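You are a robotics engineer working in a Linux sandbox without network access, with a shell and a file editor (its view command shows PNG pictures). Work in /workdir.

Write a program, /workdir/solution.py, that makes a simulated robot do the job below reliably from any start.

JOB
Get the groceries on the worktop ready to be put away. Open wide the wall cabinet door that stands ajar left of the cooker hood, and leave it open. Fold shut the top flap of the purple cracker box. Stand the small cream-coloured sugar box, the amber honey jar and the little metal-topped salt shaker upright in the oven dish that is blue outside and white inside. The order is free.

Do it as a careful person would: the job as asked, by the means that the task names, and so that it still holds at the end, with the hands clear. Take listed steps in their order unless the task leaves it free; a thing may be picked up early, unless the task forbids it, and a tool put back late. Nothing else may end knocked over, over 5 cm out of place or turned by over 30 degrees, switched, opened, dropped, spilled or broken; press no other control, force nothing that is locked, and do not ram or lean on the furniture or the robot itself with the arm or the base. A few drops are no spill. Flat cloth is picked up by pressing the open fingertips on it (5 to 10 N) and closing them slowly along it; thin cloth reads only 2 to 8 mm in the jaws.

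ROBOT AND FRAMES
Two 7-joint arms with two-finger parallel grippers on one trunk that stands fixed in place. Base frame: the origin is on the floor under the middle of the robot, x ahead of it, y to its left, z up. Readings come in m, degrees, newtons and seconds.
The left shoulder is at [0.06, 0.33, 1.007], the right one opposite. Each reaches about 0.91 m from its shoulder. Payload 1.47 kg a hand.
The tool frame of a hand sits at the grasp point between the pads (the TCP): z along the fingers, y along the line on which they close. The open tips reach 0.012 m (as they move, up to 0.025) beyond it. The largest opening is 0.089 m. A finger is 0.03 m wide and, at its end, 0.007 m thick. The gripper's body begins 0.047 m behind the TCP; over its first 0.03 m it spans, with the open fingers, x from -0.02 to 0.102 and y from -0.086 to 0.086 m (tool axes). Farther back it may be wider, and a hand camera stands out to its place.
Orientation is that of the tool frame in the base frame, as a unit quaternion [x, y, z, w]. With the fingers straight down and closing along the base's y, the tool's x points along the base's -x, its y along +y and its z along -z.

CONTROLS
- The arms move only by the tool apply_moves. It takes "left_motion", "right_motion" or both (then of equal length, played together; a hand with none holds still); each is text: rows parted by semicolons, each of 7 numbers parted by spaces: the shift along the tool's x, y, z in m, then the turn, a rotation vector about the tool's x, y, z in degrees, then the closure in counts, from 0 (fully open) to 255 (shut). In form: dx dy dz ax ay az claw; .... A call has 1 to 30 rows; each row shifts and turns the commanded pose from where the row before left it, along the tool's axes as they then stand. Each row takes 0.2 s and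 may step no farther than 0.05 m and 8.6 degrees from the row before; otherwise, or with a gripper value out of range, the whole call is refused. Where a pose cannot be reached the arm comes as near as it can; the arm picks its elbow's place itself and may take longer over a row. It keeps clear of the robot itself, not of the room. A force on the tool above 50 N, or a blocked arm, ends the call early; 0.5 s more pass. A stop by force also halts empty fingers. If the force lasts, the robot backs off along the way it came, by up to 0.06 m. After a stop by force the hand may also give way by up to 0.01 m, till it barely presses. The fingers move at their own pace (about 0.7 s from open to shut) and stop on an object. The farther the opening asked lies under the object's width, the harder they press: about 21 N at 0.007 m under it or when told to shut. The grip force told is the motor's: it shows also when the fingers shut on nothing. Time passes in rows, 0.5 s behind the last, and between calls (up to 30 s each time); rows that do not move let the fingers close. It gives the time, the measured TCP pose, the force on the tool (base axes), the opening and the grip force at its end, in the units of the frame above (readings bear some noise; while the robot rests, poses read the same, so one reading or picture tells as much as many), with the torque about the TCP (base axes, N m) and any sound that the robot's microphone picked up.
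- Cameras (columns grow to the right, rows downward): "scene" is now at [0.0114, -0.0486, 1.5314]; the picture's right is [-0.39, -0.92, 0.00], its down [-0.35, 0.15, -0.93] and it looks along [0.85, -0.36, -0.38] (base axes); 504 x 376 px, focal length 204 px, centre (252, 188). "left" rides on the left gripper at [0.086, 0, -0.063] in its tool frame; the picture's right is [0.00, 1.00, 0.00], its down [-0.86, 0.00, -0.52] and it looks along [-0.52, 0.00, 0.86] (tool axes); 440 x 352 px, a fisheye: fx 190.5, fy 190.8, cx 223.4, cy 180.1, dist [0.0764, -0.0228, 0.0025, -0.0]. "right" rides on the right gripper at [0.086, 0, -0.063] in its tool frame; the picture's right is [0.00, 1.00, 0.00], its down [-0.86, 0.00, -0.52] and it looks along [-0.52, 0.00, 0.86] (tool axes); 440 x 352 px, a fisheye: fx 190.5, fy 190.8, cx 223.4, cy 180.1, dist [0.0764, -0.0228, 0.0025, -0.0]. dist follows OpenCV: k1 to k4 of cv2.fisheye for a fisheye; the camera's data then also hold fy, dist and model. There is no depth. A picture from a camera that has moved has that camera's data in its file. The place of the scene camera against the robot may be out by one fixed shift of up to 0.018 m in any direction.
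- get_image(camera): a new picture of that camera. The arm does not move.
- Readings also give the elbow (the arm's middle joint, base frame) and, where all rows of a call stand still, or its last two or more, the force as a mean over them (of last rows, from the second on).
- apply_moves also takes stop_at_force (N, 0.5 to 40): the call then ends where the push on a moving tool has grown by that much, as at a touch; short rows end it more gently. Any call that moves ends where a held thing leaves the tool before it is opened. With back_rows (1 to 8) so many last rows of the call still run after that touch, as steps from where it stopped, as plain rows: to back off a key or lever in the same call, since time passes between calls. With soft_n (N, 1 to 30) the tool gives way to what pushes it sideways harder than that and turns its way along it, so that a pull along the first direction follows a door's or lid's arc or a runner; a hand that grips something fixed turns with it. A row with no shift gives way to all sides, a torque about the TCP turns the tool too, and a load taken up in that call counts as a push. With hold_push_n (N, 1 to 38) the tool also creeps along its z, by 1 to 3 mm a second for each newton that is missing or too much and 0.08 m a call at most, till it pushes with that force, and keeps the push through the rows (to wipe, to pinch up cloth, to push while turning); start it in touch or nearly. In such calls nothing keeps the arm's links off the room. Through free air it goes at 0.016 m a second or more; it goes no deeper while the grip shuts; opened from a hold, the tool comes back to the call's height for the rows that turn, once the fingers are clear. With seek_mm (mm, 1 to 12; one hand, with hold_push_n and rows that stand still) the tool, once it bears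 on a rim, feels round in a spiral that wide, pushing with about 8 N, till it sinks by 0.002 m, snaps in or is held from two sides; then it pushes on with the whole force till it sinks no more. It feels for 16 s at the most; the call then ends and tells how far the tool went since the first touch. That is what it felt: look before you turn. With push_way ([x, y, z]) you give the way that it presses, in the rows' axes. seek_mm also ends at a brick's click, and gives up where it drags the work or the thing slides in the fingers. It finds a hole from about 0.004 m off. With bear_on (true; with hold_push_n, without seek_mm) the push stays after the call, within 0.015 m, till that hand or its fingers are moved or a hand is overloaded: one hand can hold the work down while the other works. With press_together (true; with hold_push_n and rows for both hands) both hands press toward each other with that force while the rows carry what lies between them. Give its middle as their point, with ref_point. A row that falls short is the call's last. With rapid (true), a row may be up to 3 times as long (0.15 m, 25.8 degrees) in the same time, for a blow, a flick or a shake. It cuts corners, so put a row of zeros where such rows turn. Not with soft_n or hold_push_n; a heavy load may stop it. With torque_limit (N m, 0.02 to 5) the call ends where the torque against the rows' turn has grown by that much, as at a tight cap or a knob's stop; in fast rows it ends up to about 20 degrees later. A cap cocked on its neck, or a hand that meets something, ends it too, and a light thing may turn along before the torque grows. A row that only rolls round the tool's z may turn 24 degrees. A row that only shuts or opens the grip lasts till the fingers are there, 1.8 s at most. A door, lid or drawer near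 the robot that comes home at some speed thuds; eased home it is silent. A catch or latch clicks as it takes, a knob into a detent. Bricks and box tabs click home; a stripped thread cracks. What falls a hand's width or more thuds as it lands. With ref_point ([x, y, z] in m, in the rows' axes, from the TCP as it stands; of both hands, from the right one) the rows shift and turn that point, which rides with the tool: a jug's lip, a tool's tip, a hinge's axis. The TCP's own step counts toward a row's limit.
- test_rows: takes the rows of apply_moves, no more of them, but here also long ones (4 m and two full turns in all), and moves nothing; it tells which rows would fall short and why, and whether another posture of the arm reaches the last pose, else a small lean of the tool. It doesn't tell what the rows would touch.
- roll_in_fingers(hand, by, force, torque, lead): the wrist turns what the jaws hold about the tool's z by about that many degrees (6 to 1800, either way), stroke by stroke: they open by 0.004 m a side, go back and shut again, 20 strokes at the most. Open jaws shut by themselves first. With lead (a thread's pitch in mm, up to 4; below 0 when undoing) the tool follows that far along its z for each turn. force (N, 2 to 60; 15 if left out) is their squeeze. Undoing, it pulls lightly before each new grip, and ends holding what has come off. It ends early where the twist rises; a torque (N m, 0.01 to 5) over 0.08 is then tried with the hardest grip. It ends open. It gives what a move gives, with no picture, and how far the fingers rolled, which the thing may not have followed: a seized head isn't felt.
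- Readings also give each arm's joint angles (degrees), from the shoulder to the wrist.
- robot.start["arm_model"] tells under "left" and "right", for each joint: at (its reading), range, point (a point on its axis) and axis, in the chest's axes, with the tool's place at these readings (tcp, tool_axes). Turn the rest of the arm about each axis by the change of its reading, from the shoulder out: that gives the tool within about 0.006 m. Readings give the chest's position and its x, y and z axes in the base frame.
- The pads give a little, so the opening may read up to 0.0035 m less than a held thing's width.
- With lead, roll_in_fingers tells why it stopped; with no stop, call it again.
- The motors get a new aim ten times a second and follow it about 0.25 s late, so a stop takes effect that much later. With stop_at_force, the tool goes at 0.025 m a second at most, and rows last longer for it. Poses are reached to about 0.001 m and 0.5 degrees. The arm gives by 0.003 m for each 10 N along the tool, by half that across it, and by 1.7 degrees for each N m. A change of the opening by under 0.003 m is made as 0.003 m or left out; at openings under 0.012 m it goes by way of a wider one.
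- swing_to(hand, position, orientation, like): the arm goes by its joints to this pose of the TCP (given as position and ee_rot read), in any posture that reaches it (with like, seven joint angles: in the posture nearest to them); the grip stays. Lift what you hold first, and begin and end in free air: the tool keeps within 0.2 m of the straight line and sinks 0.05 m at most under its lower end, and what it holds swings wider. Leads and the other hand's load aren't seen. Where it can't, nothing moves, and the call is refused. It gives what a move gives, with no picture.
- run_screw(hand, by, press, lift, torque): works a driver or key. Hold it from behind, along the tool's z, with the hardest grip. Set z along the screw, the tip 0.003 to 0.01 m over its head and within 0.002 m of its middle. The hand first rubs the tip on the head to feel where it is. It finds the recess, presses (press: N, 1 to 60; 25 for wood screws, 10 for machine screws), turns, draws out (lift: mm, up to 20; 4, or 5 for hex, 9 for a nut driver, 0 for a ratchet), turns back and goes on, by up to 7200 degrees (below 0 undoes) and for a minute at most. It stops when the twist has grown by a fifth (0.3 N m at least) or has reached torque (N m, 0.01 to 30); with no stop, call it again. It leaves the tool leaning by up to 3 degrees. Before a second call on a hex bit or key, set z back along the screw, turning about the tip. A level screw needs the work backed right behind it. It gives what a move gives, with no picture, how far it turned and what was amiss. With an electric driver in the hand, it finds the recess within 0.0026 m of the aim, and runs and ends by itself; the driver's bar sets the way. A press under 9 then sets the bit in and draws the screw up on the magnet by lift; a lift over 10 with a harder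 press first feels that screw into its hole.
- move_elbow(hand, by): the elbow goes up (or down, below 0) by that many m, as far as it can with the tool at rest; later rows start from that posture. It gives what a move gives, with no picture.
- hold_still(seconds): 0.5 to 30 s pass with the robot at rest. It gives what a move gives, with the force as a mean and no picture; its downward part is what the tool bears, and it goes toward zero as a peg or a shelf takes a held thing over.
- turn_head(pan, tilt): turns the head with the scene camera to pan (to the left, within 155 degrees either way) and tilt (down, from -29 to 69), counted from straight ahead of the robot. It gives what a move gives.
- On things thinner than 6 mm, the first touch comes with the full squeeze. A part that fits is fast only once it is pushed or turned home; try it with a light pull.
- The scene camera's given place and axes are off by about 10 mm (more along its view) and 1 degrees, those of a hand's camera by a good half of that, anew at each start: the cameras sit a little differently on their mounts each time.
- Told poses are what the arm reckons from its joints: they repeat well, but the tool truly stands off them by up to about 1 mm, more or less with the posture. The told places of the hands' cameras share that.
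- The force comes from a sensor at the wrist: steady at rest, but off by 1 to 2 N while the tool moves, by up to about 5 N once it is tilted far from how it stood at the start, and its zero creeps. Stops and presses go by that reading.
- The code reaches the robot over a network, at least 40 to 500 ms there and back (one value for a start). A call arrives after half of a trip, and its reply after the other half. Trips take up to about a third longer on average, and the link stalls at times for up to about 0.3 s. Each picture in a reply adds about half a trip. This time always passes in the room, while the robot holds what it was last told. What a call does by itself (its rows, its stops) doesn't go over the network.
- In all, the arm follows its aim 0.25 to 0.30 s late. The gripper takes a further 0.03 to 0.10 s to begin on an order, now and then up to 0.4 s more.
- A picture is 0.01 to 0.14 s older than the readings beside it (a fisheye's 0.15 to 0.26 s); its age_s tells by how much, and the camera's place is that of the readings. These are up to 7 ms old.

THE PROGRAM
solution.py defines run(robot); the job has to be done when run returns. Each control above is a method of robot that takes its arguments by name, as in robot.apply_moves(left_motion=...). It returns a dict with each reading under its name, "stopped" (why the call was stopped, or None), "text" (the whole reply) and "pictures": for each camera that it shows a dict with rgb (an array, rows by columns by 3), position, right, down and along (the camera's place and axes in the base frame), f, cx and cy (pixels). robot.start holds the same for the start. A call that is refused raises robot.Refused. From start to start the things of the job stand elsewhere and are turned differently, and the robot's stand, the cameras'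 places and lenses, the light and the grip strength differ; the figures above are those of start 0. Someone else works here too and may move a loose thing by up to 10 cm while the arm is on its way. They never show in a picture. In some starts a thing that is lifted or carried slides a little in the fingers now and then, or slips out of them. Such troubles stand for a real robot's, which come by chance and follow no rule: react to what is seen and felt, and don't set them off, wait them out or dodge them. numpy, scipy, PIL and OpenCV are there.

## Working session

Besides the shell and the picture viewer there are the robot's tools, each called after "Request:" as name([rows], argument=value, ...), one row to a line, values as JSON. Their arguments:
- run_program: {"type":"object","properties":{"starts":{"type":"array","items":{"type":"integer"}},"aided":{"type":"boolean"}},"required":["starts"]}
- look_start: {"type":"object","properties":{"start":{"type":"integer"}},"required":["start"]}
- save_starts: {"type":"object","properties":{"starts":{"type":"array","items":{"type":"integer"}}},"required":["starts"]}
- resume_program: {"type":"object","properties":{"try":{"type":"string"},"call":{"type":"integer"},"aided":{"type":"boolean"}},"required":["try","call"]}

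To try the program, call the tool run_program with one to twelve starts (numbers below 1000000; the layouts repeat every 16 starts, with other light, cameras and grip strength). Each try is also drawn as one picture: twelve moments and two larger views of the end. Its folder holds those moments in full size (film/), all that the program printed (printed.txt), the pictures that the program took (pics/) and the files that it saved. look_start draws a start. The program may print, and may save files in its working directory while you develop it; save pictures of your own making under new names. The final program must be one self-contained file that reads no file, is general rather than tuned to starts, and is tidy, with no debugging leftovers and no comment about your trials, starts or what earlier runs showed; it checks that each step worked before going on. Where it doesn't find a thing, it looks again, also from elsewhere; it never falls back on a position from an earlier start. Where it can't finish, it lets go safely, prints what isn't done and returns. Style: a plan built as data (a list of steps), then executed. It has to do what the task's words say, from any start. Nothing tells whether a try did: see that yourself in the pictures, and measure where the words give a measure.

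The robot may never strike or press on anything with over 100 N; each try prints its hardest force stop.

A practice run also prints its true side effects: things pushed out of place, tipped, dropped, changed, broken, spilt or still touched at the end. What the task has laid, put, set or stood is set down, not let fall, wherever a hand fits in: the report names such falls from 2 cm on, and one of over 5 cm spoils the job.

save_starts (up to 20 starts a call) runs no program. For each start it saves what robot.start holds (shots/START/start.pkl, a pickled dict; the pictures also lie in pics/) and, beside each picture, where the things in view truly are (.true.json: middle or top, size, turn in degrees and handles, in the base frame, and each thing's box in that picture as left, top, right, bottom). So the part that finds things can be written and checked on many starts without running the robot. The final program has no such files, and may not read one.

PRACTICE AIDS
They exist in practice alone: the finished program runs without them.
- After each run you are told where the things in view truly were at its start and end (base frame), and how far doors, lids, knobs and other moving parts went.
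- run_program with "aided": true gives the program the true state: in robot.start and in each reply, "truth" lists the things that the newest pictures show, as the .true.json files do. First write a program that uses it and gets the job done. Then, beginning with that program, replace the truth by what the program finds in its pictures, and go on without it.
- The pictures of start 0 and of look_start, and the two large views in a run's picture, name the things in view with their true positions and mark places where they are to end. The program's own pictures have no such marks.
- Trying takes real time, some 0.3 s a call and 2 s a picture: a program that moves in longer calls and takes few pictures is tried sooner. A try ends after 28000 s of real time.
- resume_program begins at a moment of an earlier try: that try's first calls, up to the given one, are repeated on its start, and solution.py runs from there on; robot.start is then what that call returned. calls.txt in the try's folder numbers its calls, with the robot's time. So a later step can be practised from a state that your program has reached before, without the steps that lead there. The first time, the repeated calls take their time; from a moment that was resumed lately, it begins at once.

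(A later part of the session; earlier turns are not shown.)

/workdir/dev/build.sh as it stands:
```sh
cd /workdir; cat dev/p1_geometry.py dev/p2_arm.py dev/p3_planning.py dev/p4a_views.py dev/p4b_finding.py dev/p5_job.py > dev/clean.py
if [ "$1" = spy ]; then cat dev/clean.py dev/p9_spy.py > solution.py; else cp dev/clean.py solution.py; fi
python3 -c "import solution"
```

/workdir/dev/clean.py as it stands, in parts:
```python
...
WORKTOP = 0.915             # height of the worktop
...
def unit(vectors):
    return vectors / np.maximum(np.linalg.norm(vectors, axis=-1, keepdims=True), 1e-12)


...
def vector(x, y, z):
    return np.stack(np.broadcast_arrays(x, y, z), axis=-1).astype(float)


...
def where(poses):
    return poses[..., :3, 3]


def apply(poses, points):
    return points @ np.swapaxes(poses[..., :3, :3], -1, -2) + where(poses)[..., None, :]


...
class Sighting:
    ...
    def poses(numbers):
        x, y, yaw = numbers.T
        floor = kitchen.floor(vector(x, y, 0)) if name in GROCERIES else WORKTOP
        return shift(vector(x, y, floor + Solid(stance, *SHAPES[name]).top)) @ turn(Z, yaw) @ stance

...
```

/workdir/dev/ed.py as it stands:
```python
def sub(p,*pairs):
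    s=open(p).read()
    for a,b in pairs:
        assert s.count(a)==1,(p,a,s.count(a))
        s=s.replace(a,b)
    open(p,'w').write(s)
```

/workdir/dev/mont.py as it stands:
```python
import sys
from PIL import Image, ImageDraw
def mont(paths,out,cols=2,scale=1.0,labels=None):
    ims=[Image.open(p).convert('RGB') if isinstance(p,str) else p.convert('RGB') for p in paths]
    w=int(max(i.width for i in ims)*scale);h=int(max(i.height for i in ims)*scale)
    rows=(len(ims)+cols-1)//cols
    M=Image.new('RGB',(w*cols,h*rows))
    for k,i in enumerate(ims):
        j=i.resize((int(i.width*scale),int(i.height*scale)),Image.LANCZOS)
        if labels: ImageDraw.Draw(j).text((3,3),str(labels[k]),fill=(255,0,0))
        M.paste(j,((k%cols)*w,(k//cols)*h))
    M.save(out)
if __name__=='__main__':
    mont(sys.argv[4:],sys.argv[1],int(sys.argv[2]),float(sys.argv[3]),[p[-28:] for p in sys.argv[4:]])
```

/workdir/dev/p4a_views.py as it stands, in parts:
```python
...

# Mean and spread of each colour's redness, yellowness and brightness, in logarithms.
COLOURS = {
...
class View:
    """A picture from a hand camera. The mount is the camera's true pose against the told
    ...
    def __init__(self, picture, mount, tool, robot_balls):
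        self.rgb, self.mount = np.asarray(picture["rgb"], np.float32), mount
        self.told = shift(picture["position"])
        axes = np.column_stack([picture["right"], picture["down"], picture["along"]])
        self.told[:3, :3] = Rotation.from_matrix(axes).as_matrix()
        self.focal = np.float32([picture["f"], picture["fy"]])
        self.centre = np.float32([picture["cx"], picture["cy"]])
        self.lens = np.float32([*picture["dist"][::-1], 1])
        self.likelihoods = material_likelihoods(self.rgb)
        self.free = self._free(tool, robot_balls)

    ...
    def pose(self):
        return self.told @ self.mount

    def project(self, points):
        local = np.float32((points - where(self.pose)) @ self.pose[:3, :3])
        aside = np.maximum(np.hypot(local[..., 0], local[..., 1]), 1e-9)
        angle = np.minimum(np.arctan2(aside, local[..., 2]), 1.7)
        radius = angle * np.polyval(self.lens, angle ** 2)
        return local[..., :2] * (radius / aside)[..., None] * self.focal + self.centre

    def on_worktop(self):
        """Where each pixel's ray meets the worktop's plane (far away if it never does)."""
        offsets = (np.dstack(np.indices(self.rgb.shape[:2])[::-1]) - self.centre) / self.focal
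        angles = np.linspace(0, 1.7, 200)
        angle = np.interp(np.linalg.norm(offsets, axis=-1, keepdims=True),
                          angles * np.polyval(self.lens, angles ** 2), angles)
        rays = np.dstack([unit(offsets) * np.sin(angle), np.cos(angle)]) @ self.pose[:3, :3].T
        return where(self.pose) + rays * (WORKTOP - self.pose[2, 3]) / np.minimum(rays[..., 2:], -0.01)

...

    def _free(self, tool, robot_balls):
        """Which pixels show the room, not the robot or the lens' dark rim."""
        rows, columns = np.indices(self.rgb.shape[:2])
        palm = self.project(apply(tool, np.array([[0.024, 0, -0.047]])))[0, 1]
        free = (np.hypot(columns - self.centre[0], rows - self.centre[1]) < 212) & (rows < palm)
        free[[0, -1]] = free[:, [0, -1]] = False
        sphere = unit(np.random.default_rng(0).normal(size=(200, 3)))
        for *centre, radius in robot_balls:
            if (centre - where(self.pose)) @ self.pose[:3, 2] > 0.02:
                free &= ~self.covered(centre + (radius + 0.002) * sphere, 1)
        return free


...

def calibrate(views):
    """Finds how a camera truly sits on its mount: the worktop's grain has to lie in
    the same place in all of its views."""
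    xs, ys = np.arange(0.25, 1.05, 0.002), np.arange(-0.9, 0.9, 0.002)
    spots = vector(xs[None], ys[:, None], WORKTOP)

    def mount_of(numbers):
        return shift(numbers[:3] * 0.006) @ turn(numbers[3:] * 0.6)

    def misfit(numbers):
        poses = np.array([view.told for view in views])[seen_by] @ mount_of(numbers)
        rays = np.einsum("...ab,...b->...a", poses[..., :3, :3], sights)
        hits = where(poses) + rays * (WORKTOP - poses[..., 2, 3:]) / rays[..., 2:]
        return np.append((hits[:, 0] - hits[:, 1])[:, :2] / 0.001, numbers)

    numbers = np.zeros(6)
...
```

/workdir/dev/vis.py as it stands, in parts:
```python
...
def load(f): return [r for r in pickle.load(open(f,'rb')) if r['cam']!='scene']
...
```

View /workdir/dev/m1.png

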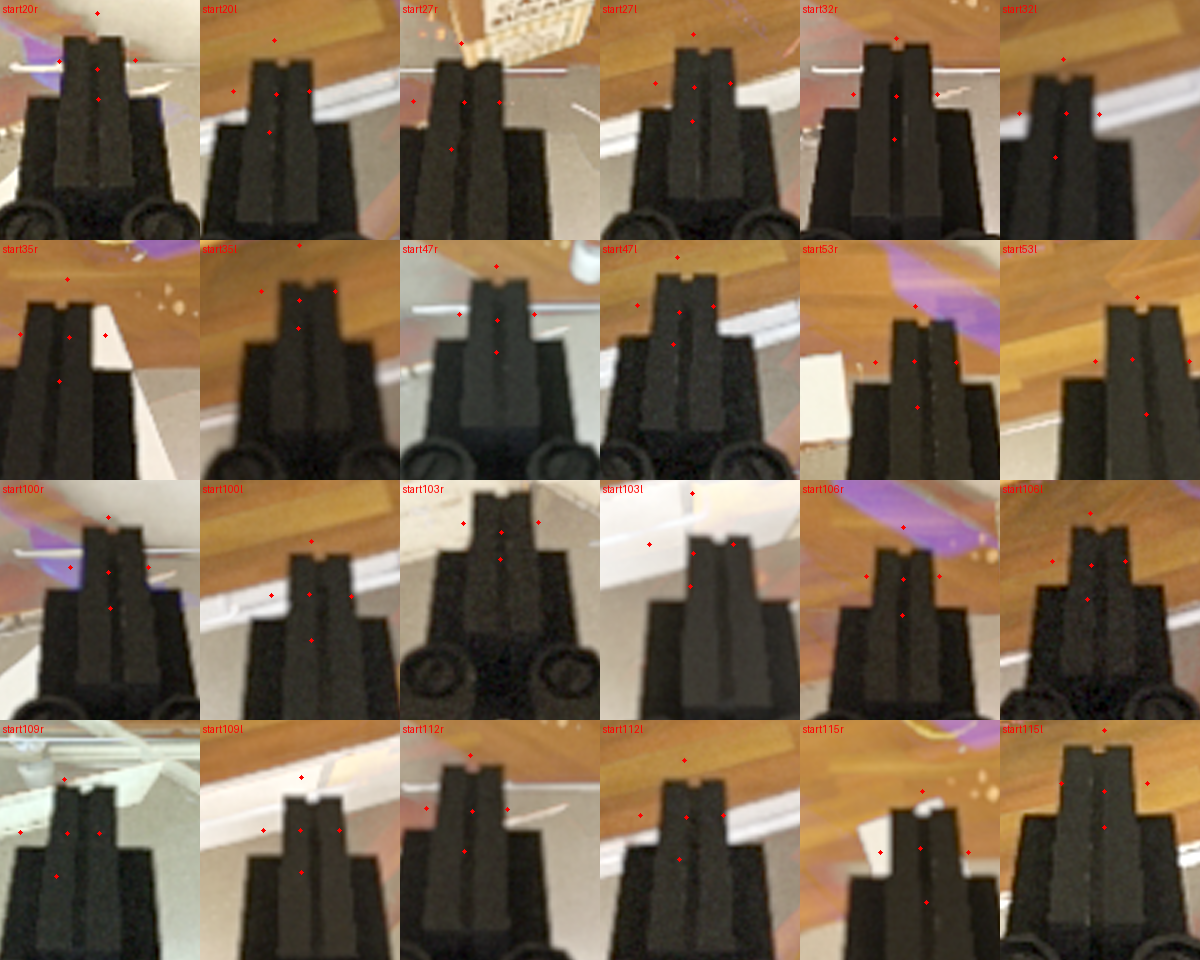

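```bash
cd /workdir/dev; cp p4a_views.py /tmp/p4a_old.py; python3 - <<'E'
from ed import sub
sub('p4a_views.py', ('''        self.rgb, self.mount = np.asarray(picture["rgb"], np.float32), mount
''','''        self.rgb, self.mount, self.tool = np.asarray(picture["rgb"], np.float32), mount, tool
'''),
('''        self.free = self._free(tool, robot_balls)''','''        self.free = self._free(robot_balls)'''),
('''    def _free(self, tool, robot_balls):''','''    def _free(self, robot_balls):'''),
('''self.project(apply(tool, np.array''','''self.project(apply(self.tool, np.array'''),
('''    def on_worktop(self):
        """Where each pixel's ray meets the worktop's plane (far away if it never does)."""
        offsets''','''    def rays(self):
        """The direction in which each pixel looks, in the camera's frame."""
        offsets'''),
('''        rays = np.dstack([unit(offsets) * np.sin(angle), np.cos(angle)]) @ self.pose[:3, :3].T
''','''        return np.dstack([unit(offsets) * np.sin(angle), np.cos(angle)])

    def on_worktop(self):
        """Where each pixel's ray meets the worktop's plane (far away if it never does)."""
        rays = self.rays() @ self.pose[:3, :3].T
'''),
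('''def calibrate(views):
    """Finds how a camera truly sits on its mount: the worktop's grain has to lie in
    the same place in all of its views."""
    xs, ys = np.arange(0.25, 1.05, 0.002), np.arange(-0.9, 0.9, 0.002)
    spots = vector(xs[None], ys[:, None], WORKTOP)
''','''def find_fingertips(views):
    """The ray along which the camera sees the end of the shut fingers: the dark stub
    that stands in the same place in all of its views."""
    view, light = views[0], np.log(np.clip(np.max([view.rgb[..., 0] for view in views], axis=0), 0, 110) + 8)
    stub = np.ones((25, 37), np.float32)
    stub[12:, 8:29] = 0
    column, row = np.int32(view.project(apply(view.tool, FINGER_END))[0]) - 35
    fits = cv2.matchTemplate(light[row - 12:row + 82, column - 18:column + 88], stub, cv2.TM_CCOEFF)
    right, down = cv2.minMaxLoc(cv2.GaussianBlur(fits, (0, 0), 1))[3]
    return view.rays()[row + down, column + right]


def calibrate(views):
    """Finds how a camera truly sits on its mount: the fingertips have to lie where they
    show, and the worktop's grain in the same place in all of its views."""
    xs, ys = np.arange(0.25, 1.05, 0.002), np.arange(-0.9, 0.9, 0.002)
    spots, to_fingertips = vector(xs[None], ys[:, None], WORKTOP), find_fingertips(views)
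'''),
('''        return np.append((hits[:, 0] - hits[:, 1])[:, :2] / 0.001, numbers)
''','''        fingertips = apply(np.linalg.inv(poses[0, 0]) @ views[seen_by[0, 0]].tool, FINGER_END)
        return np.concatenate([(hits[:, 0] - hits[:, 1])[:, :2].ravel() / 0.001,
                               np.repeat(np.cross(fingertips, to_fingertips) / 0.001, WEIGHT), numbers])
'''),
('''# Mean and spread of each colour''','''FINGER_END = np.array([[0.0108, 0, 0.024]])     # the edge of the shut fingertips that the camera sees
WEIGHT = 40
# Mean and spread of each colour'''))
E
sh build.sh; cat > /tmp/fg2.py <<'E'
import sys,glob,pickle,json,numpy as np,cv2,re
sys.path.insert(0,'/workdir/dev'); import clean as S
from mont import mont
from PIL import Image
np.set_printoptions(precision=1,suppress=True,linewidth=200)
data=pickle.load(open('/tmp/first.pkl','rb')); out={'right':[],'left':[]}; ims=[]; labs=[]
for name,d in data.items():
  for cam in out:
    recs=[r for r in d['recs'] if r['cam']==cam]
    vs=[S.View(r['pic'],np.eye(4),r['tool'],r['balls'][:1]) for r in recs]
    ray=S.find_fingertips(vs); v=vs[0]
    px=v.project(S.apply(v.pose,ray[None]))[0]; x,y=np.int32(px.round())
    mx=np.max([r['pic']['rgb'] for r in recs],axis=0); im=np.uint8(255*(mx/255.)**.6); im[y,x]=(255,0,0)
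    ims.append(Image.fromarray(im[y-15:y+25,x-25:x+25]).resize((100,80),0)); labs.append('')
    c=np.linalg.inv(v.tool)@v.told@d['mounts'][cam]; dr=c[:3,:3]@ray
    out[cam].append((S.where(c)+dr*(0.024-c[2,3])/dr[2])*1000)
for cam,o in out.items(): o=np.array(o); print(cam,o.mean(0),o.std(0),'\n',o[:,0],'\n',o[:,1])
mont(ims,'/workdir/dev/m1.png',12,1,labs)
E
python3 /tmp/fg2.py
```

```text
right [10.3  0.7 24. ] [1.4 1.5 0. ] 
 [ 8.  11.2  7.9 10.2 10.3 13.  13.2  9.9 10.3  8.9 11.1 10.3 10.5  9.4 10.5 10.3 11.4  9.3 11.8  9.5  7.9 10.  14.   9.4  7.8 11.   9.9 12.2  9.4 10.1 11.6 11.  10.2  9.5] 
 [-0.6  1.7  0.6  1.   0.2  1.5  0.2  3.   1.2 -1.8 -1.4 -0.7  0.8  1.3  0.6  1.9 -0.2  0.7  0.8  2.9  1.8  0.4  0.7 -1.4 -0.   3.1  1.   4.1  0.9 -4.1  0.   2.5  0.1  0.5]
left [10.1  0.8 24. ] [2.4 1.6 0. ] 
 [ 8.7 10.2 10.1 10.2 11.2  9.4  9.8 11.8 11.4  4.  12.3 12.6  9.8 11.6  7.9 12.2  9.2  9.  11.1 17.  11.2  3.2  8.   9.  10.6 11.6  8.2  8.3 12.2 10.3  9.2  9.7 10.9 10.9] 
 [ 1.6  0.3  0.8  2.   0.1  1.2 -0.6  3.8 -0.5  2.2  1.5 -1.5  1.5  0.6  3.   1.  -0.1 -0.1  2.2 -0.2  0.5  5.6 -0.6  2.1  2.1 -1.1 -0.5  3.  -0.   0.4  1.8 -1.5 -1.8 -1.3]
```

View /workdir/dev/m1.png

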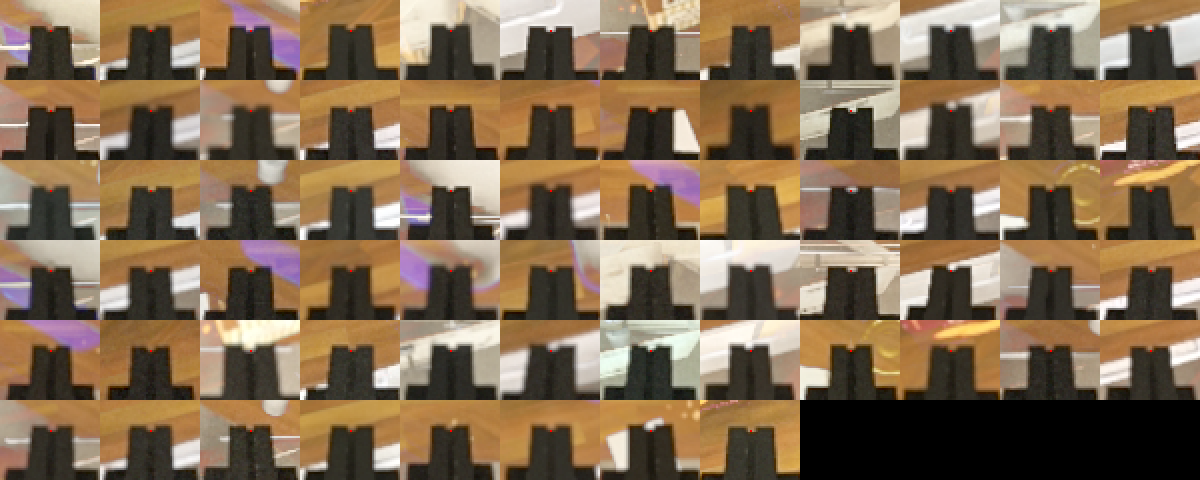

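```bash
cd /workdir/dev; ls; wc -l p*.py; cat p4a_views.py
```

```text
base.py
build.sh
clean.py
close.pkl
e1.py
e2.py
e3.py
e4.py
e5.py
ed.py
exp_common.py
fake.py
fakeall.sh
m1.png
m2.png
mont.py
mounts.pkl
p1_geometry.py
p2_arm.py
p3_planning.py
p4a_views.py
p4b_finding.py
p5_job.py
p5_steps_aided.py
p8_topple.py
p9_spy.py
t1.py
t2.py
t3.py
t4.py
tab.py
vis.py
  252 p1_geometry.py
  204 p2_arm.py
  345 p3_planning.py
  196 p4a_views.py
  252 p4b_finding.py
  397 p5_job.py
  167 p5_steps_aided.py
   29 p8_topple.py
   78 p9_spy.py
 1920 total


# -------------------------------------------------------------------- pictures

FINGER_END = np.array([[0.0108, 0, 0.024]])     # the edge of the shut fingertips that the camera sees
WEIGHT = 40
# Mean and spread of each colour's redness, yellowness and brightness, in logarithms.
COLOURS = {
    "wood": ((0.07, 0.91, 4.10), (0.055, 0.13, 0.36)),
    "shade": ((0.12, 0.55, 3.25), (0.07, 0.21, 0.35)),
    "white": ((-0.01, 0.11, 5.30), (0.04, 0.10, 0.27)),
    "grey": ((-0.02, 0.28, 4.60), (0.06, 0.14, 0.42)),
    "black": ((-0.02, 0.05, 3.10), (0.08, 0.15, 0.50)),
    "blue": ((-0.34, -0.75, 4.00), (0.19, 0.20, 0.45)),
    "green": ((-0.33, 0.55, 4.55), (0.09, 0.16, 0.50)),
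    "gold": ((-0.19, 1.20, 4.35), (0.09, 0.24, 0.42)),
    "amber": ((0.50, 0.30, 4.00), (0.19, 0.18, 0.48)),
    "purple": ((1.10, -0.25, 3.80), (0.42, 0.25, 0.45)),
    "card": ((0.07, 0.62, 4.65), (0.10, 0.14, 0.35)),
    "any": ((0.10, 0.40, 4.30), (0.45, 0.60, 0.85)),
}
# How much of a material is finely patterned, and the share of each colour in it.
MATERIALS = {
    "worktop": (0.25, dict(wood=0.87, shade=0.08, white=0.01, grey=0.01, black=0.01)),
    "wall": (0.25, dict(green=0.92, white=0.03, grey=0.02)),
    "hob": (0.40, dict(black=0.85, grey=0.08, shade=0.05)),
    "floor": (0.40, dict(white=0.35, grey=0.30, black=0.17, card=0.15)),
    "glaze": (0.08, dict(white=0.78, grey=0.19)),
    "shaded glaze": (0.20, dict(white=0.45, grey=0.28, card=0.14, shade=0.10)),
    "enamel": (0.40, dict(blue=0.70, black=0.18, shade=0.08)),
    "gilt": (0.45, dict(gold=0.85, card=0.05, grey=0.03, white=0.03)),
    "jar": (0.45, dict(amber=0.55, white=0.20, grey=0.18, shade=0.03)),
    "chrome": (0.85, dict(grey=0.42, white=0.17, green=0.17, wood=0.08, black=0.08, card=0.05)),
    "salt": (0.35, dict(white=0.62, grey=0.30, card=0.05)),
    "carton": (0.55, dict(white=0.40, grey=0.33, card=0.19, green=0.02, gold=0.02)),
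    "carton top": (0.30, dict(white=0.80, grey=0.15, green=0.02)),
    "print": (0.50, dict(purple=0.58, amber=0.22, gold=0.10, card=0.03, grey=0.02, white=0.01)),
    "packet": (0.50, dict(purple=0.30, card=0.25, amber=0.15, wood=0.10, grey=0.10, white=0.07)),
    "flap": (0.45, dict(purple=0.55, amber=0.15, grey=0.10, white=0.10, black=0.05)),
    "lining": (0.50, dict(card=0.35, shade=0.25, wood=0.15, grey=0.12, black=0.10)),
}


def material_likelihoods(rgb):
    """How likely each material is to look as each pixel does."""
    features = np.log(rgb + 8) @ np.float32([[1, -1.45, 0.45], [0, 1, -1], [1 / 3] * 3]).T
    colours = np.dstack([np.exp(-0.5 * (((features - mean) / spread) ** 2).sum(axis=-1)) / spread.prod()
                         for mean, spread in np.float32(list(COLOURS.values()))])
    light = features[..., 2]
    detail = cv2.GaussianBlur(light, (0, 0), 0.7) - cv2.GaussianBlur(light, (0, 0), 2)
    patterned = 1 - np.exp(-cv2.GaussianBlur(detail ** 2, (0, 0), 1.2) / 0.035 ** 2)
    return {material: (colours @ np.float32([{"any": 0.03, **shares}.get(name, 0) for name in COLOURS]) + 1e-4)
            * (busy * patterned + (1 - busy) * (1 - patterned))
            for material, (busy, shares) in MATERIALS.items()}


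def sample(image, pixels):
    """The image's values at the pixels (..., 2); zero outside it."""
    flat = np.clip(pixels, -9, 9999).reshape(-1, 2).astype(np.float32)
    rows = np.resize(flat, (-(-len(flat) // 1024), 1024, 2))
    values = cv2.remap(np.float32(image), rows, None, cv2.INTER_LINEAR).reshape(-1, *image.shape[2:])
    return values[:len(flat)].reshape(pixels.shape[:-1] + image.shape[2:])


class View:
    """A picture from a hand camera. The mount is the camera's true pose against the told
    one; the tool's pose and the balls that enclose the robot tell which pixels it hides."""

    def __init__(self, picture, mount, tool, robot_balls):
        self.rgb, self.mount, self.tool = np.asarray(picture["rgb"], np.float32), mount, tool
        self.told = shift(picture["position"])
        axes = np.column_stack([picture["right"], picture["down"], picture["along"]])
        self.told[:3, :3] = Rotation.from_matrix(axes).as_matrix()
        self.focal = np.float32([picture["f"], picture["fy"]])
        self.centre = np.float32([picture["cx"], picture["cy"]])
        self.lens = np.float32([*picture["dist"][::-1], 1])
        self.likelihoods = material_likelihoods(self.rgb)
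        self.free = self._free(robot_balls)

    @property
    def pose(self):
        return self.told @ self.mount

    def project(self, points):
        local = np.float32((points - where(self.pose)) @ self.pose[:3, :3])
        aside = np.maximum(np.hypot(local[..., 0], local[..., 1]), 1e-9)
        angle = np.minimum(np.arctan2(aside, local[..., 2]), 1.7)
        radius = angle * np.polyval(self.lens, angle ** 2)
        return local[..., :2] * (radius / aside)[..., None] * self.focal + self.centre

    def rays(self):
        """The direction in which each pixel looks, in the camera's frame."""
        offsets = (np.dstack(np.indices(self.rgb.shape[:2])[::-1]) - self.centre) / self.focal
        angles = np.linspace(0, 1.7, 200)
        angle = np.interp(np.linalg.norm(offsets, axis=-1, keepdims=True),
                          angles * np.polyval(self.lens, angles ** 2), angles)
        return np.dstack([unit(offsets) * np.sin(angle), np.cos(angle)])

    def on_worktop(self):
        """Where each pixel's ray meets the worktop's plane (far away if it never does)."""
        rays = self.rays() @ self.pose[:3, :3].T
        return where(self.pose) + rays * (WORKTOP - self.pose[2, 3]) / np.minimum(rays[..., 2:], -0.01)

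    def covered(self, points, margin):
        """The pixels within the outline of the points, and a margin round it."""
        mask = np.zeros(self.rgb.shape[:2], np.uint8)
        ahead = points[unit(points - where(self.pose)) @ self.pose[:3, 2] > 0.2]
        if len(ahead):
            outline = cv2.convexHull(np.int32(np.round(self.project(ahead))))
            cv2.fillConvexPoly(mask, outline, 1)
            cv2.polylines(mask, [outline], True, 1, 2 * margin + 1)
        return mask > 0

    def _free(self, robot_balls):
        """Which pixels show the room, not the robot or the lens' dark rim."""
        rows, columns = np.indices(self.rgb.shape[:2])
        palm = self.project(apply(self.tool, np.array([[0.024, 0, -0.047]])))[0, 1]
        free = (np.hypot(columns - self.centre[0], rows - self.centre[1]) < 212) & (rows < palm)
        free[[0, -1]] = free[:, [0, -1]] = False
        sphere = unit(np.random.default_rng(0).normal(size=(200, 3)))
        for *centre, radius in robot_balls:
            if (centre - where(self.pose)) @ self.pose[:3, 2] > 0.02:
                free &= ~self.covered(centre + (radius + 0.002) * sphere, 1)
        return free


def wood_grain(view, spots):
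    """The worktop's pattern at the spots as the view shows it, and where it is bare wood."""
    pixels = view.project(spots)
    red, green, blue = np.moveaxis(np.log(sample(view.rgb, pixels) + 8), -1, 0)
    wood = (red - green > 0.25) & (green - blue > 0.25) & (sample(view.free, pixels) == 1)
    wood &= np.linalg.norm(spots - where(view.pose), axis=-1) < 0.75
    weight = np.float32(wood)
    light = (red + green) * weight

    def smooth(image, size):
        return cv2.GaussianBlur(image, (0, 0), size) / (cv2.GaussianBlur(weight, (0, 0), size) + 1e-3)

    grain = (smooth(light, 1.2) - smooth(light, 9)) * weight
    return np.uint8(np.clip(128 + 300 * grain, 0, 255)), cv2.erode(np.uint8(wood), np.ones((21, 21)))


def find_fingertips(views):
    """The ray along which the camera sees the end of the shut fingers: the dark stub
    that stands in the same place in all of its views."""
    view, light = views[0], np.log(np.clip(np.max([view.rgb[..., 0] for view in views], axis=0), 0, 110) + 8)
    stub = np.ones((25, 37), np.float32)
    stub[12:, 8:29] = 0
    column, row = np.int32(view.project(apply(view.tool, FINGER_END))[0]) - 35
    fits = cv2.matchTemplate(light[row - 12:row + 82, column - 18:column + 88], stub, cv2.TM_CCOEFF)
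    right, down = cv2.minMaxLoc(cv2.GaussianBlur(fits, (0, 0), 1))[3]
    return view.rays()[row + down, column + right]


def calibrate(views):
    """Finds how a camera truly sits on its mount: the fingertips have to lie where they
    show, and the worktop's grain in the same place in all of its views."""
    xs, ys = np.arange(0.25, 1.05, 0.002), np.arange(-0.9, 0.9, 0.002)
    spots, to_fingertips = vector(xs[None], ys[:, None], WORKTOP), find_fingertips(views)

    def mount_of(numbers):
        return shift(numbers[:3] * 0.006) @ turn(numbers[3:] * 0.6)

    def misfit(numbers):
        poses = np.array([view.told for view in views])[seen_by] @ mount_of(numbers)
        rays = np.einsum("...ab,...b->...a", poses[..., :3, :3], sights)
        hits = where(poses) + rays * (WORKTOP - poses[..., 2, 3:]) / rays[..., 2:]
        fingertips = apply(np.linalg.inv(poses[0, 0]) @ views[seen_by[0, 0]].tool, FINGER_END)
        return np.concatenate([(hits[:, 0] - hits[:, 1])[:, :2].ravel() / 0.001,
                               np.repeat(np.cross(fingertips, to_fingertips) / 0.001, WEIGHT), numbers])

    numbers = np.zeros(6)
    for window in (41, 25):
        grains = [wood_grain(view, spots) for view in views]
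        seen_by, sights = [], []
        for pair in itertools.combinations(range(len(views)), 2):
            (first, first_bare), (second, second_bare) = (grains[index] for index in pair)
            marks = cv2.goodFeaturesToTrack(first, 60, 0.05, 12, mask=first_bare & second_bare, blockSize=11)
            if marks is None:
                continue
            flow = dict(winSize=(window, window), maxLevel=2)
            found = cv2.calcOpticalFlowPyrLK(first, second, marks, None, **flow)[0]
            back = cv2.calcOpticalFlowPyrLK(second, first, found, None, **flow)[0]
            matches = np.hstack([marks, found])[np.linalg.norm(back - marks, axis=-1)[:, 0] < 0.5]
            places = vector(xs[0] + 0.002 * matches[..., 0], ys[0] + 0.002 * matches[..., 1], WORKTOP)
            sights += list(np.stack([apply(np.linalg.inv(views[index].pose), places[:, side])
                                     for side, index in enumerate(pair)], axis=1))
            seen_by += [pair] * len(places)
        if len(sights) < 20:
            break
        seen_by, sights = np.array(seen_by), np.array(sights)
        numbers = least_squares(misfit, numbers, loss="soft_l1").x
        numbers = least_squares(misfit, numbers, loss="cauchy").x
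        for view in views:
            view.mount = mount_of(numbers)
    return views[0].mount
```

```bash
cat /tmp/mv.py; ls /workdir; ls /workdir/runs 2>/dev/null | tail -40
```

```text
import re,glob,json,sys,numpy as np
def lay(s):
    d={}
    for c in('scene','left','right'):
        for t in json.load(open(f'/workdir/shots/{s}/pics/000_{c}.true.json'))['things']: d[t['name']]=t['centre']
    return d
for f in sorted(glob.glob('/workdir/runs/%s*/log.txt'%sys.argv[1])):
    s=int(f.split('start')[1].split('/')[0]); T=lay(s%16); seen={}; out=[]
    txt=open(f).read()
    for l in txt.split('\n'):
        m=re.match(r'  search\[\d+\] (\w+ \w+) +\[ *([-\d.]+) +([-\d.]+) *\] q',l)
        if m and m[1] not in seen: seen[m[1]]=np.linalg.norm(np.array([float(m[2]),float(m[3])])-T[m[1]][:2])*1000
    print(f.split('/')[3],' '.join('%s %.0f'%(k[:3],v) for k,v in seen.items()),'| plans',txt.count('\nPLAN'),'surveys',len(re.findall('search.*oven',txt)),'|',' / '.join(l.split(': ',1)[-1][:70] if l[0]=='S' else l[:60] for l in txt.split('\n') if re.match('Setback|NOT DONE|SWING|Traceback',l)))
dev
pics
runs
shots
solution.py
start0
010_start10
010_start14
010_start6
011_start20
011_start21
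011_start23
011_start27
011_start28
011_start29
012_start32
012_start33
012_start34
012_start35
012_start40
012_start41
012_start47
013_start49
013_start52
013_start53
013_start57
013_start62
014_start100
014_start101
014_start102
014_start103
014_start104
014_start105
014_start106
014_start107
015_start101
016_start101
017_start101
018_start108
018_start109
018_start110
018_start111
018_start112
018_start113
018_start114
018_start115
```

```bash
cd /workdir/dev; cat p1_geometry.py p2_arm.py
```

```text
"""Gets the groceries on the worktop ready to be put away.

The hand cameras survey the kitchen, a list of steps is drawn up from what they
find, and each step is carried out, checked and, if need be, tried again.

Lengths are in metres and angles in degrees (the joints' in radians). A pose is a
4 x 4 matrix in the base frame; most functions also take stacks of poses.
"""
import itertools
from contextlib import suppress
from dataclasses import dataclass, field, replace
from functools import lru_cache, partial
from typing import Callable

import cv2
import numpy as np
from scipy.optimize import least_squares
from scipy.spatial.transform import Rotation

# ------------------------------------------------------------------ dimensions

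WORKTOP = 0.915             # height of the worktop
CABINET_BOTTOM = 1.467      # height of the wall cabinets' underside
FRONT_EDGE, WALL, HOB_EDGE = -0.280, 0.417, 0.006   # the worktop's edges, from the door's hinge
DOOR_WIDTH, DOOR_THICKNESS, DOOR_STOP = 0.375, 0.019, 100
AJAR = (12, 24, 36)         # the door is taken to fill these angles till it is measured
DISH_FLOOR = WORKTOP + 0.006
DISH_ROOM = np.array([0.128, 0.088])    # half sizes of the dish's flat floor
FULL_OPENING = 0.089

SUGAR, HONEY, SALT = "sugar box", "honey jar", "salt shaker"
DISH, CRACKERS = "oven dish", "cracker box"
GROCERIES = (SALT, HONEY, SUGAR)
SHAPES = {                  # length, width, height and corner radius
    SUGAR: (0.090, 0.039, 0.171, 0.0),
    HONEY: (0.070, 0.070, 0.099, 0.035),
    SALT: (0.042, 0.042, 0.088, 0.021),
    DISH: (0.300, 0.220, 0.060, 0.030),
    CRACKERS: (0.064, 0.150, 0.211, 0.0),
}


class Setback(Exception):
    """A step did not go as planned; it may be tried again."""


class NoWay(Setback):
    """As things stand, the arm cannot get there."""


# -------------------------------------------------------------------- geometry

X, Y, Z = np.eye(3)


def unit(vectors):
    return vectors / np.maximum(np.linalg.norm(vectors, axis=-1, keepdims=True), 1e-12)


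def grid(*axes):
    """Every combination of the axes' values, as one flat array per axis."""
    return [values.ravel() for values in np.meshgrid(*axes, indexing="ij")]


def vector(x, y, z):
    return np.stack(np.broadcast_arrays(x, y, z), axis=-1).astype(float)


def shift(offset):
    pose = np.tile(np.eye(4), np.shape(offset)[:-1] + (1, 1))
    pose[..., :3, 3] = offset
    return pose


def turn(axis, degrees=1.0):
    """A turn about the axis, by the given degrees times the axis' length."""
    rotvec = np.radians(degrees)[..., None] * axis
    pose = shift(np.zeros(rotvec.shape))
    matrices = Rotation.from_rotvec(rotvec.reshape(-1, 3)).as_matrix()
    pose[..., :3, :3] = matrices.reshape(rotvec.shape + (3,))
    return pose


def turn_of(poses):
    """The rotation vectors of the poses, in degrees."""
    rotations = Rotation.from_matrix(poses[..., :3, :3].reshape(-1, 3, 3))
    return np.degrees(rotations.as_rotvec()).reshape(poses.shape[:-2] + (3,))


def where(poses):
    return poses[..., :3, 3]


def apply(poses, points):
    return points @ np.swapaxes(poses[..., :3, :3], -1, -2) + where(poses)[..., None, :]


def heading_of(vectors):
    return np.degrees(np.arctan2(vectors[..., 1], vectors[..., 0]))


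def about(point, degrees):
    """A turn about the upright line through the point."""
    return shift(point) @ turn(Z, degrees) @ shift(-point)


def hand_heading(tools):
    return heading_of(np.cross(Z, tools[..., :3, 1]))


def tool_pose(position, heading, tilt):
    """Fingers tilted from straight down towards the heading, the camera above them."""
    return shift(position) @ turn(Z, heading) @ turn(-Y, tilt) @ turn(X, 180)


def between(start, end, share):
    """The pose that lies that share of the straight way from the start to the end."""
    return (shift((where(end) - where(start)) * share) @ start
            @ turn(turn_of(np.linalg.inv(start) @ end) * share))


def leg(start, end, stride, twist):
    """Poses along the straight way to the end, at most a stride and a twist apart."""
    step = np.linalg.inv(start) @ end
    count = int(np.ceil(max(np.linalg.norm(where(step), axis=-1).max() / stride,
                            np.linalg.norm(turn_of(step), axis=-1).max() / twist, 1)))
    return [between(start, end, (index + 1) / count) for index in range(count)]


def rounded_outline(length, width, radius, spacing):
    """Points round a rectangle with rounded corners, and their outward normals."""
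    points, normals = [], []
    for quarter, (along, across) in enumerate([(length, width), (width, length)] * 2):
        straight = across - 2 * radius
        offsets = (np.arange(n := int(np.ceil(straight / spacing))) + 0.5) / max(n, 1) - 0.5
        angles = (np.arange(m := int(np.ceil(1.6 * radius / spacing))) + 0.5) / max(m, 1)
        arc = vector(np.cos(angles * np.pi / 2), np.sin(angles * np.pi / 2), 0)
        corner = np.array([along / 2 - radius, straight / 2, 0])
        quadrant = turn(Z, 90 * quarter)
        points.append(apply(quadrant, np.vstack([vector(along / 2, offsets * straight, 0),
                                                 corner + radius * arc])))
        normals.append(apply(quadrant, np.vstack([np.tile(X, (n, 1)), arc])))
    return np.vstack(points), np.vstack(normals)


@dataclass
class Solid:
    """A block about its pose, with rounded upright edges; with a wall, only that wall."""
    pose: np.ndarray
    length: float
    width: float
    height: float
    radius: float = 0.0
    wall: float = 0.0

    @classmethod
    def block(cls, frame, low, high):
        return cls(frame @ shift(np.add(low, high) / 2), *np.subtract(high, low))

    @property
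    def top(self):
        return self.pose[2, 3] + np.abs(self.pose[2, :3]) @ [self.length, self.width, self.height] / 2

    def distance(self, points):
        x, y, z = np.moveaxis(np.abs((points - where(self.pose)) @ self.pose[:3, :3]), -1, 0)
        side = self._corner(x - self.length / 2 + self.radius,
                            y - self.width / 2 + self.radius) - self.radius
        if self.wall:
            side = np.abs(side + self.wall / 2) - self.wall / 2
        return self._corner(side, z - self.height / 2)

    @staticmethod
    def _corner(a, b):
        return np.hypot(np.maximum(a, 0), np.maximum(b, 0)) + np.minimum(np.maximum(a, b), 0)


def clearance(balls, solids):
    """The least gap between balls (..., n, 4: centre and radius) and the solids."""
    gaps = [(solid.distance(balls[..., :3]) - balls[..., 3]).min(axis=-1) for solid in solids]
    return np.min(gaps, axis=0)


def carried(poses, balls):
    """Balls that ride with the poses."""
    centres = apply(poses, balls[:, :3])
    return np.concatenate([centres, np.broadcast_to(balls[:, 3:], centres[..., :1].shape)], -1)


def skin(name):
    """A thing's sides as balls of no size, in its own frame."""
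    length, width, height, radius = SHAPES[name]
    ring = rounded_outline(length, width, max(radius, 0.001), 0.02)[0]
    points = np.vstack([ring + level * Z for level in np.linspace(-height / 2, height / 2, 5)])
    return np.column_stack([points, np.zeros(len(points))])


def standing(name, x, y, yaw=0.0, floor=WORKTOP):
    """The pose of a thing's middle when it stands upright."""
    return shift(vector(x, y, floor + SHAPES[name][2] / 2)) @ turn(Z, yaw)


@dataclass
class Kitchen:
    """What is known of the room. The cabinet's frame lies at the foot of the door's
    hinge, with x into the wall and y along the front."""
    things: dict = field(default_factory=dict)
    cabinet: np.ndarray = None
    door_angle: float = None
    flap_angle: float = 60.0

    def door(self, angle):
        return self.cabinet @ turn(Z, angle)

    def solid(self, name):
        return Solid(self.things[name], *SHAPES[name])

    def floor(self, places):
        """The height at which a thing would stand there."""
        if DISH not in self.things:
            return np.full(places.shape[:-1], WORKTOP)
        inside = self.solid(DISH).distance(places * [1, 1, 0] + Z * DISH_FLOOR) < 0
        return np.where(inside, DISH_FLOOR, WORKTOP)

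    def solids(self, without=()):
        """Everything that the arm has to keep off: worktop, wall, cabinets, hood, door and
        things. Till the cabinet is found, that is all the space where it might hang."""
        solids = [Solid.block(np.eye(4), (0.22, -2, 0), (2, 2, WORKTOP))]
        if self.cabinet is None:
            return [*solids, Solid.block(np.eye(4), (0.335, -2, CABINET_BOTTOM), (2, 2, 3))]
        solids += [Solid.block(self.cabinet, (WALL - 0.03, -2, -1), (2, 2, 1)),
                   Solid.block(self.cabinet, (-0.045, 0, 0), (1, 2, 1)),
                   Solid.block(self.cabinet, (-0.19, -0.8, 0.04), (1, -0.05, 1))]
        if "door" not in without:
            solids += [Solid.block(self.door(angle), (-0.045, 0, 0), (DOOR_THICKNESS, DOOR_WIDTH, 0.8))
                       for angle in (AJAR if self.door_angle is None else [self.door_angle])]
        for name, pose in self.things.items():
            if name in without:
                continue
            length, width, height, radius = SHAPES[name]
            if name == DISH:
                solids += [Solid(pose, length, width, height, radius, wall=0.012),
                           Solid(pose @ shift(-Z * height / 2), length, width,
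                                 2 * (DISH_FLOOR - WORKTOP), radius)]
                solids += [Solid(pose @ shift([0.162 * end, 0, 0.025]), 0.026, 0.12, 0.01)
                           for end in (-1, 1)]
            elif name == CRACKERS:
                flap = length * np.sin(np.radians(min(self.flap_angle, 90)))
                solids.append(Solid(pose @ shift(Z * flap / 2), length, width, height + flap))
            else:
                solids.append(self.solid(name))
        return solids


# ------------------------------------------------------------------------ arms

# Balls that enclose the right arm with all joints at zero: the joint that moves
# them last, their place from the shoulder and their radius.
ARM_BALLS = np.array([
    (1, 0, 0, 0.14, 0.070), (2, 0.01, 0, 0.22, 0.060), (2, 0.052, 0.01, 0.293, 0.060),
    (3, 0.052, -0.085, 0.293, 0.060), (3, 0.015, -0.075, 0.36, 0.052),
    (3, -0.025, -0.05, 0.42, 0.052), (3, -0.025, 0, 0.43, 0.050),
    (4, -0.025, 0, 0.49, 0.045), (4, -0.025, -0.05, 0.56, 0.042),
    (4, -0.025, -0.072, 0.635, 0.048), (4, -0.025, -0.01, 0.635, 0.046),
    (5, -0.03, 0.04, 0.635, 0.050), (5, -0.101, 0.01, 0.635, 0.054), (5, -0.101, 0, 0.69, 0.043)])
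REACH = 0.640               # shoulder to wrist, a little short of a stretched arm
WRIST = (0.076, -0.247)     # the wrist's centre, beside and along the tool's axis


def fingertip(opening):
    """How far the fingertips stand out beyond the TCP."""
    return 0.025 - 0.013 * (opening / FULL_OPENING) ** 2.5


def fingertip_on(pose):
    """The tool pose that brings the shut fingertips' lower corner to the pose."""
    return pose @ shift([0.015 * np.clip(10 * pose[2, 0], -1, 1), 0, -fingertip(0)])


def hand_balls(opening):
    """Balls that enclose the gripper and its camera, in the tool frame."""
    tip, pad = fingertip(opening), opening / 2
    balls = [(0, 0, -0.15, 0.041), (0.088, 0, -0.068, 0.026), (0.058, 0, -0.1, 0.016),
             (-0.042, 0, -0.105, 0.028), (0, 0, -0.069, 0.022)]
    for side in (-1, 1):
        balls += [(0, side * 0.022, -0.112, 0.038), (0, side * 0.035, -0.069, 0.022),
                  (0, side * (0.03 + 0.8 * pad), tip - 0.066, 0.02),
                  (0, side * (pad + 0.011), tip - 0.044, 0.015)]
        for x in (-0.01, 0, 0.01):
            balls += [(x, side * (pad + 0.003), tip - 0.005, 0.006),
                      (0.8 * x, side * (pad + 0.005), tip - 0.021, 0.008)]
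    return np.array(balls)


class Arm:
    """One arm: its readings, its kinematics and its moves."""

    def __init__(self, robot, hand):
        self.robot, self.hand, self.reading, self.claw = robot, hand, robot.start, 0
        self.mount = None           # the camera's true pose against the told one, once known
        model = robot.start["arm_model"][hand]
        chest = shift(robot.start["chest position"])
        chest[:3, :3] = np.transpose(robot.start["chest axes"])
        self.points = apply(chest, np.array(model["point"]))
        self.axes = unit(np.array(model["axis"]) @ chest[:3, :3].T)
        self.rest, self.limits = np.radians(model["at"]), np.radians(model["range"]).T
        tool = shift(model["tcp"])
        tool[:3, :3] = Rotation.from_matrix(np.transpose(model["tool_axes"])).as_matrix()
        self.tool, self.shoulder = chest @ tool, self.points[0]
        upright = np.linalg.inv(self.links(np.zeros((1, 7)))[0])
        mirror = [1, 1 if hand == "right" else -1, 1]
        self.balls = [(int(link), carried(upright[int(link)] @ shift(self.shoulder),
                                          np.array([[*np.multiply(place, mirror), radius]])))
                      for link, *place, radius in ARM_BALLS]

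    def read(self, name):
        return np.array(self.reading[f"{self.hand}_{name}"])

    @property
    def pose(self):
        pose = shift(self.read("position"))
        pose[:3, :3] = Rotation.from_quat(self.read("ee_rot")).as_matrix()
        return pose

    @property
    def joints(self):
        return np.radians(self.read("joint angles"))

    @property
    def opening(self):
        return float(self.read("opening"))

    @property
    def holding(self):
        """Whether the fingers press on something."""
        return self.opening > 0.02 and self.read("grasp_force") > 4

    def spare_reach(self, tools):
        """How much farther the arm could stretch with its tool in these poses."""
        x, y, z = np.moveaxis(apply(np.linalg.inv(tools), self.shoulder[None])[..., 0, :], -1, 0)
        return REACH - np.hypot(np.hypot(x, y) - WRIST[0], z - WRIST[1])

    def links(self, joints):
        """How each link has moved from where it rests, for joints (n, 7)."""
        moves = turn(self.axes, np.degrees(joints - self.rest))
        moves[..., :3, 3] = self.points - np.einsum("njab,jb->nja", moves[..., :3, :3], self.points)
        for joint in range(1, 7):
            moves[:, joint] = moves[:, joint - 1] @ moves[:, joint]
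        return moves

    def tools(self, postures):
        """The tool's pose in each posture."""
        return (self.links(postures.reshape(-1, 7))[:, 6] @ self.tool).reshape(*postures.shape[:-1], 4, 4)

    def _follow(self, joints, goals):
        """The least joint motion that brings the tool to nearby goals, as the arm does it."""
        for _ in range(3):
            links = self.links(joints)
            tool = links[:, 6] @ self.tool
            axes = np.einsum("njab,jb->nja", links[..., :3, :3], self.axes)
            points = np.einsum("njab,jb->nja", links[..., :3, :3], self.points) + where(links)
            jacobian = np.concatenate([np.cross(axes, where(tool)[:, None] - points), axes], -1)
            error = np.hstack([where(goals) - where(tool),
                               np.radians(turn_of(goals @ np.linalg.inv(tool)))])
            normal = np.swapaxes(jacobian, 1, 2) @ jacobian + 2e-5 * np.eye(6)
            change = (jacobian @ np.linalg.solve(normal, error[..., None]))[..., 0]
            joints = joints + change * 0.4 / np.maximum(np.abs(change).max(1, keepdims=True), 0.4)
        stretch = np.linalg.norm(points[:, 5] - self.shoulder, axis=-1)
        slack = np.minimum(joints - self.limits[0], self.limits[1] - joints).min(axis=1)
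        return joints, (np.abs(error).max(axis=1) < 0.003) & (stretch < REACH) & (slack > 0.05)

    def rehearse(self, waypoints, joints=None, stride=0.025):
        """Works out the postures along straight legs through stacks of waypoints.
        Returns them (steps, n, 7) and which of the n ways the arm can go."""
        waypoints = np.broadcast_arrays(*[pose.reshape(-1, 4, 4) for pose in waypoints])
        joints = np.broadcast_to(self.joints if joints is None else joints, (len(waypoints[0]), 7))
        postures, able = [], True
        for start, end in zip([self.tools(joints), *waypoints], waypoints):
            for goals in leg(start, end, stride, 300 * stride):
                joints, reached = self._follow(joints, goals)
                postures.append(joints)
                able = able & reached
        return np.array(postures), able

    def posture(self, goals):
        """Untwisted joints for each goal: the arm reaches straight out, then turns its hand."""
        bearings = heading_of(where(goals) - self.shoulder)
        joints = np.radians([0, 10, 0, 100, 0, 30, 0] + np.outer(bearings * self.axes[0, 2], np.eye(7)[0]))
        squared = about(where(goals), bearings - hand_heading(goals)) @ goals
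        return self.rehearse([squared, goals, goals], joints, stride=0.05)[0][-1]

    def body(self, postures, on_tool):
        """The balls that enclose the arm in each posture, with those on its tool."""
        links = self.links(postures.reshape(-1, 7))
        balls = [carried(links[:, link], ball) for link, ball in self.balls]
        return np.concatenate([*balls, carried(links[:, 6] @ self.tool, on_tool)], axis=1)

    def gaps(self, postures, on_tool, solids):
        return clearance(self.body(postures, on_tool), solids).reshape(postures.shape[:-1])

    def _call(self, control, **arguments):
        """Tells whether the call ended at a touch that it was feeling for; any other stop
        is a setback."""
        try:
            self.reading = control(**arguments)
        except self.robot.Refused as refusal:
            raise Setback(f"a call was refused ({refusal})") from refusal
        stopped = self.reading["stopped"]
        if stopped and not ("stop_at_force" in arguments and "force" in stopped):
            raise Setback(f"the {self.hand} arm was stopped: {stopped}")
        return bool(stopped)

    def _send(self, rows, **options):
        text = "; ".join(" ".join(f"{value:.5f}" for value in row) + f" {self.claw}" for row in rows)
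        return self._call(self.robot.apply_moves, **{f"{self.hand}_motion": text}, **options)

    def move(self, *waypoints, stride=0.03, feel=None):
        """Goes straight through the waypoints, a stride per row. With feel, it stops
        at a push of that many newtons and tells whether there was one."""
        poses = [self.pose]
        for waypoint in waypoints:
            poses += leg(poses[-1], waypoint, stride, min(8, max(1.5, 230 * stride)))
        steps = np.linalg.inv(poses[:-1]) @ poses[1:]
        rows = np.hstack([where(steps), turn_of(steps)])
        options = {"stop_at_force": feel} if feel else {}
        for part in np.array_split(rows, -(-len(rows) // 30)):
            if self._send(part, **options):
                return True
        if np.linalg.norm(where(self.pose) - where(poses[-1])) > 0.012:
            raise Setback(f"the {self.hand} arm fell short of its goal")
        return False

    def swing(self, *postures):
        """Goes by its joints through the postures, in steps too small for it to stray."""
        for posture in postures:
            count = int(np.degrees(np.abs(posture - self.joints).max()) // 20) + 1
            for joints in np.linspace(self.joints, posture, count + 1)[1:]:
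                tool = self.tools(joints)
                self._call(self.robot.swing_to, hand=self.hand, position=where(tool).tolist(),
                           orientation=Rotation.from_matrix(tool[:3, :3]).as_quat().tolist(),
                           like=np.degrees(joints).tolist())

    def relax(self):
        """Brings the elbow back up over the line from the shoulder to the hand."""
        for _ in range(3):
            if abs(self.joints[2]) > np.radians(12):
                self._call(self.robot.move_elbow, hand=self.hand, by=0.25)

    def grip(self, opening):
        claw = int(np.clip(round(255 * (1 - opening / FULL_OPENING)), 0, 255))
        if claw != self.claw:
            self.claw = claw
            self._send(np.zeros((1, 6)))

    def wait(self, seconds):
        self._call(self.robot.hold_still, seconds=seconds)
```

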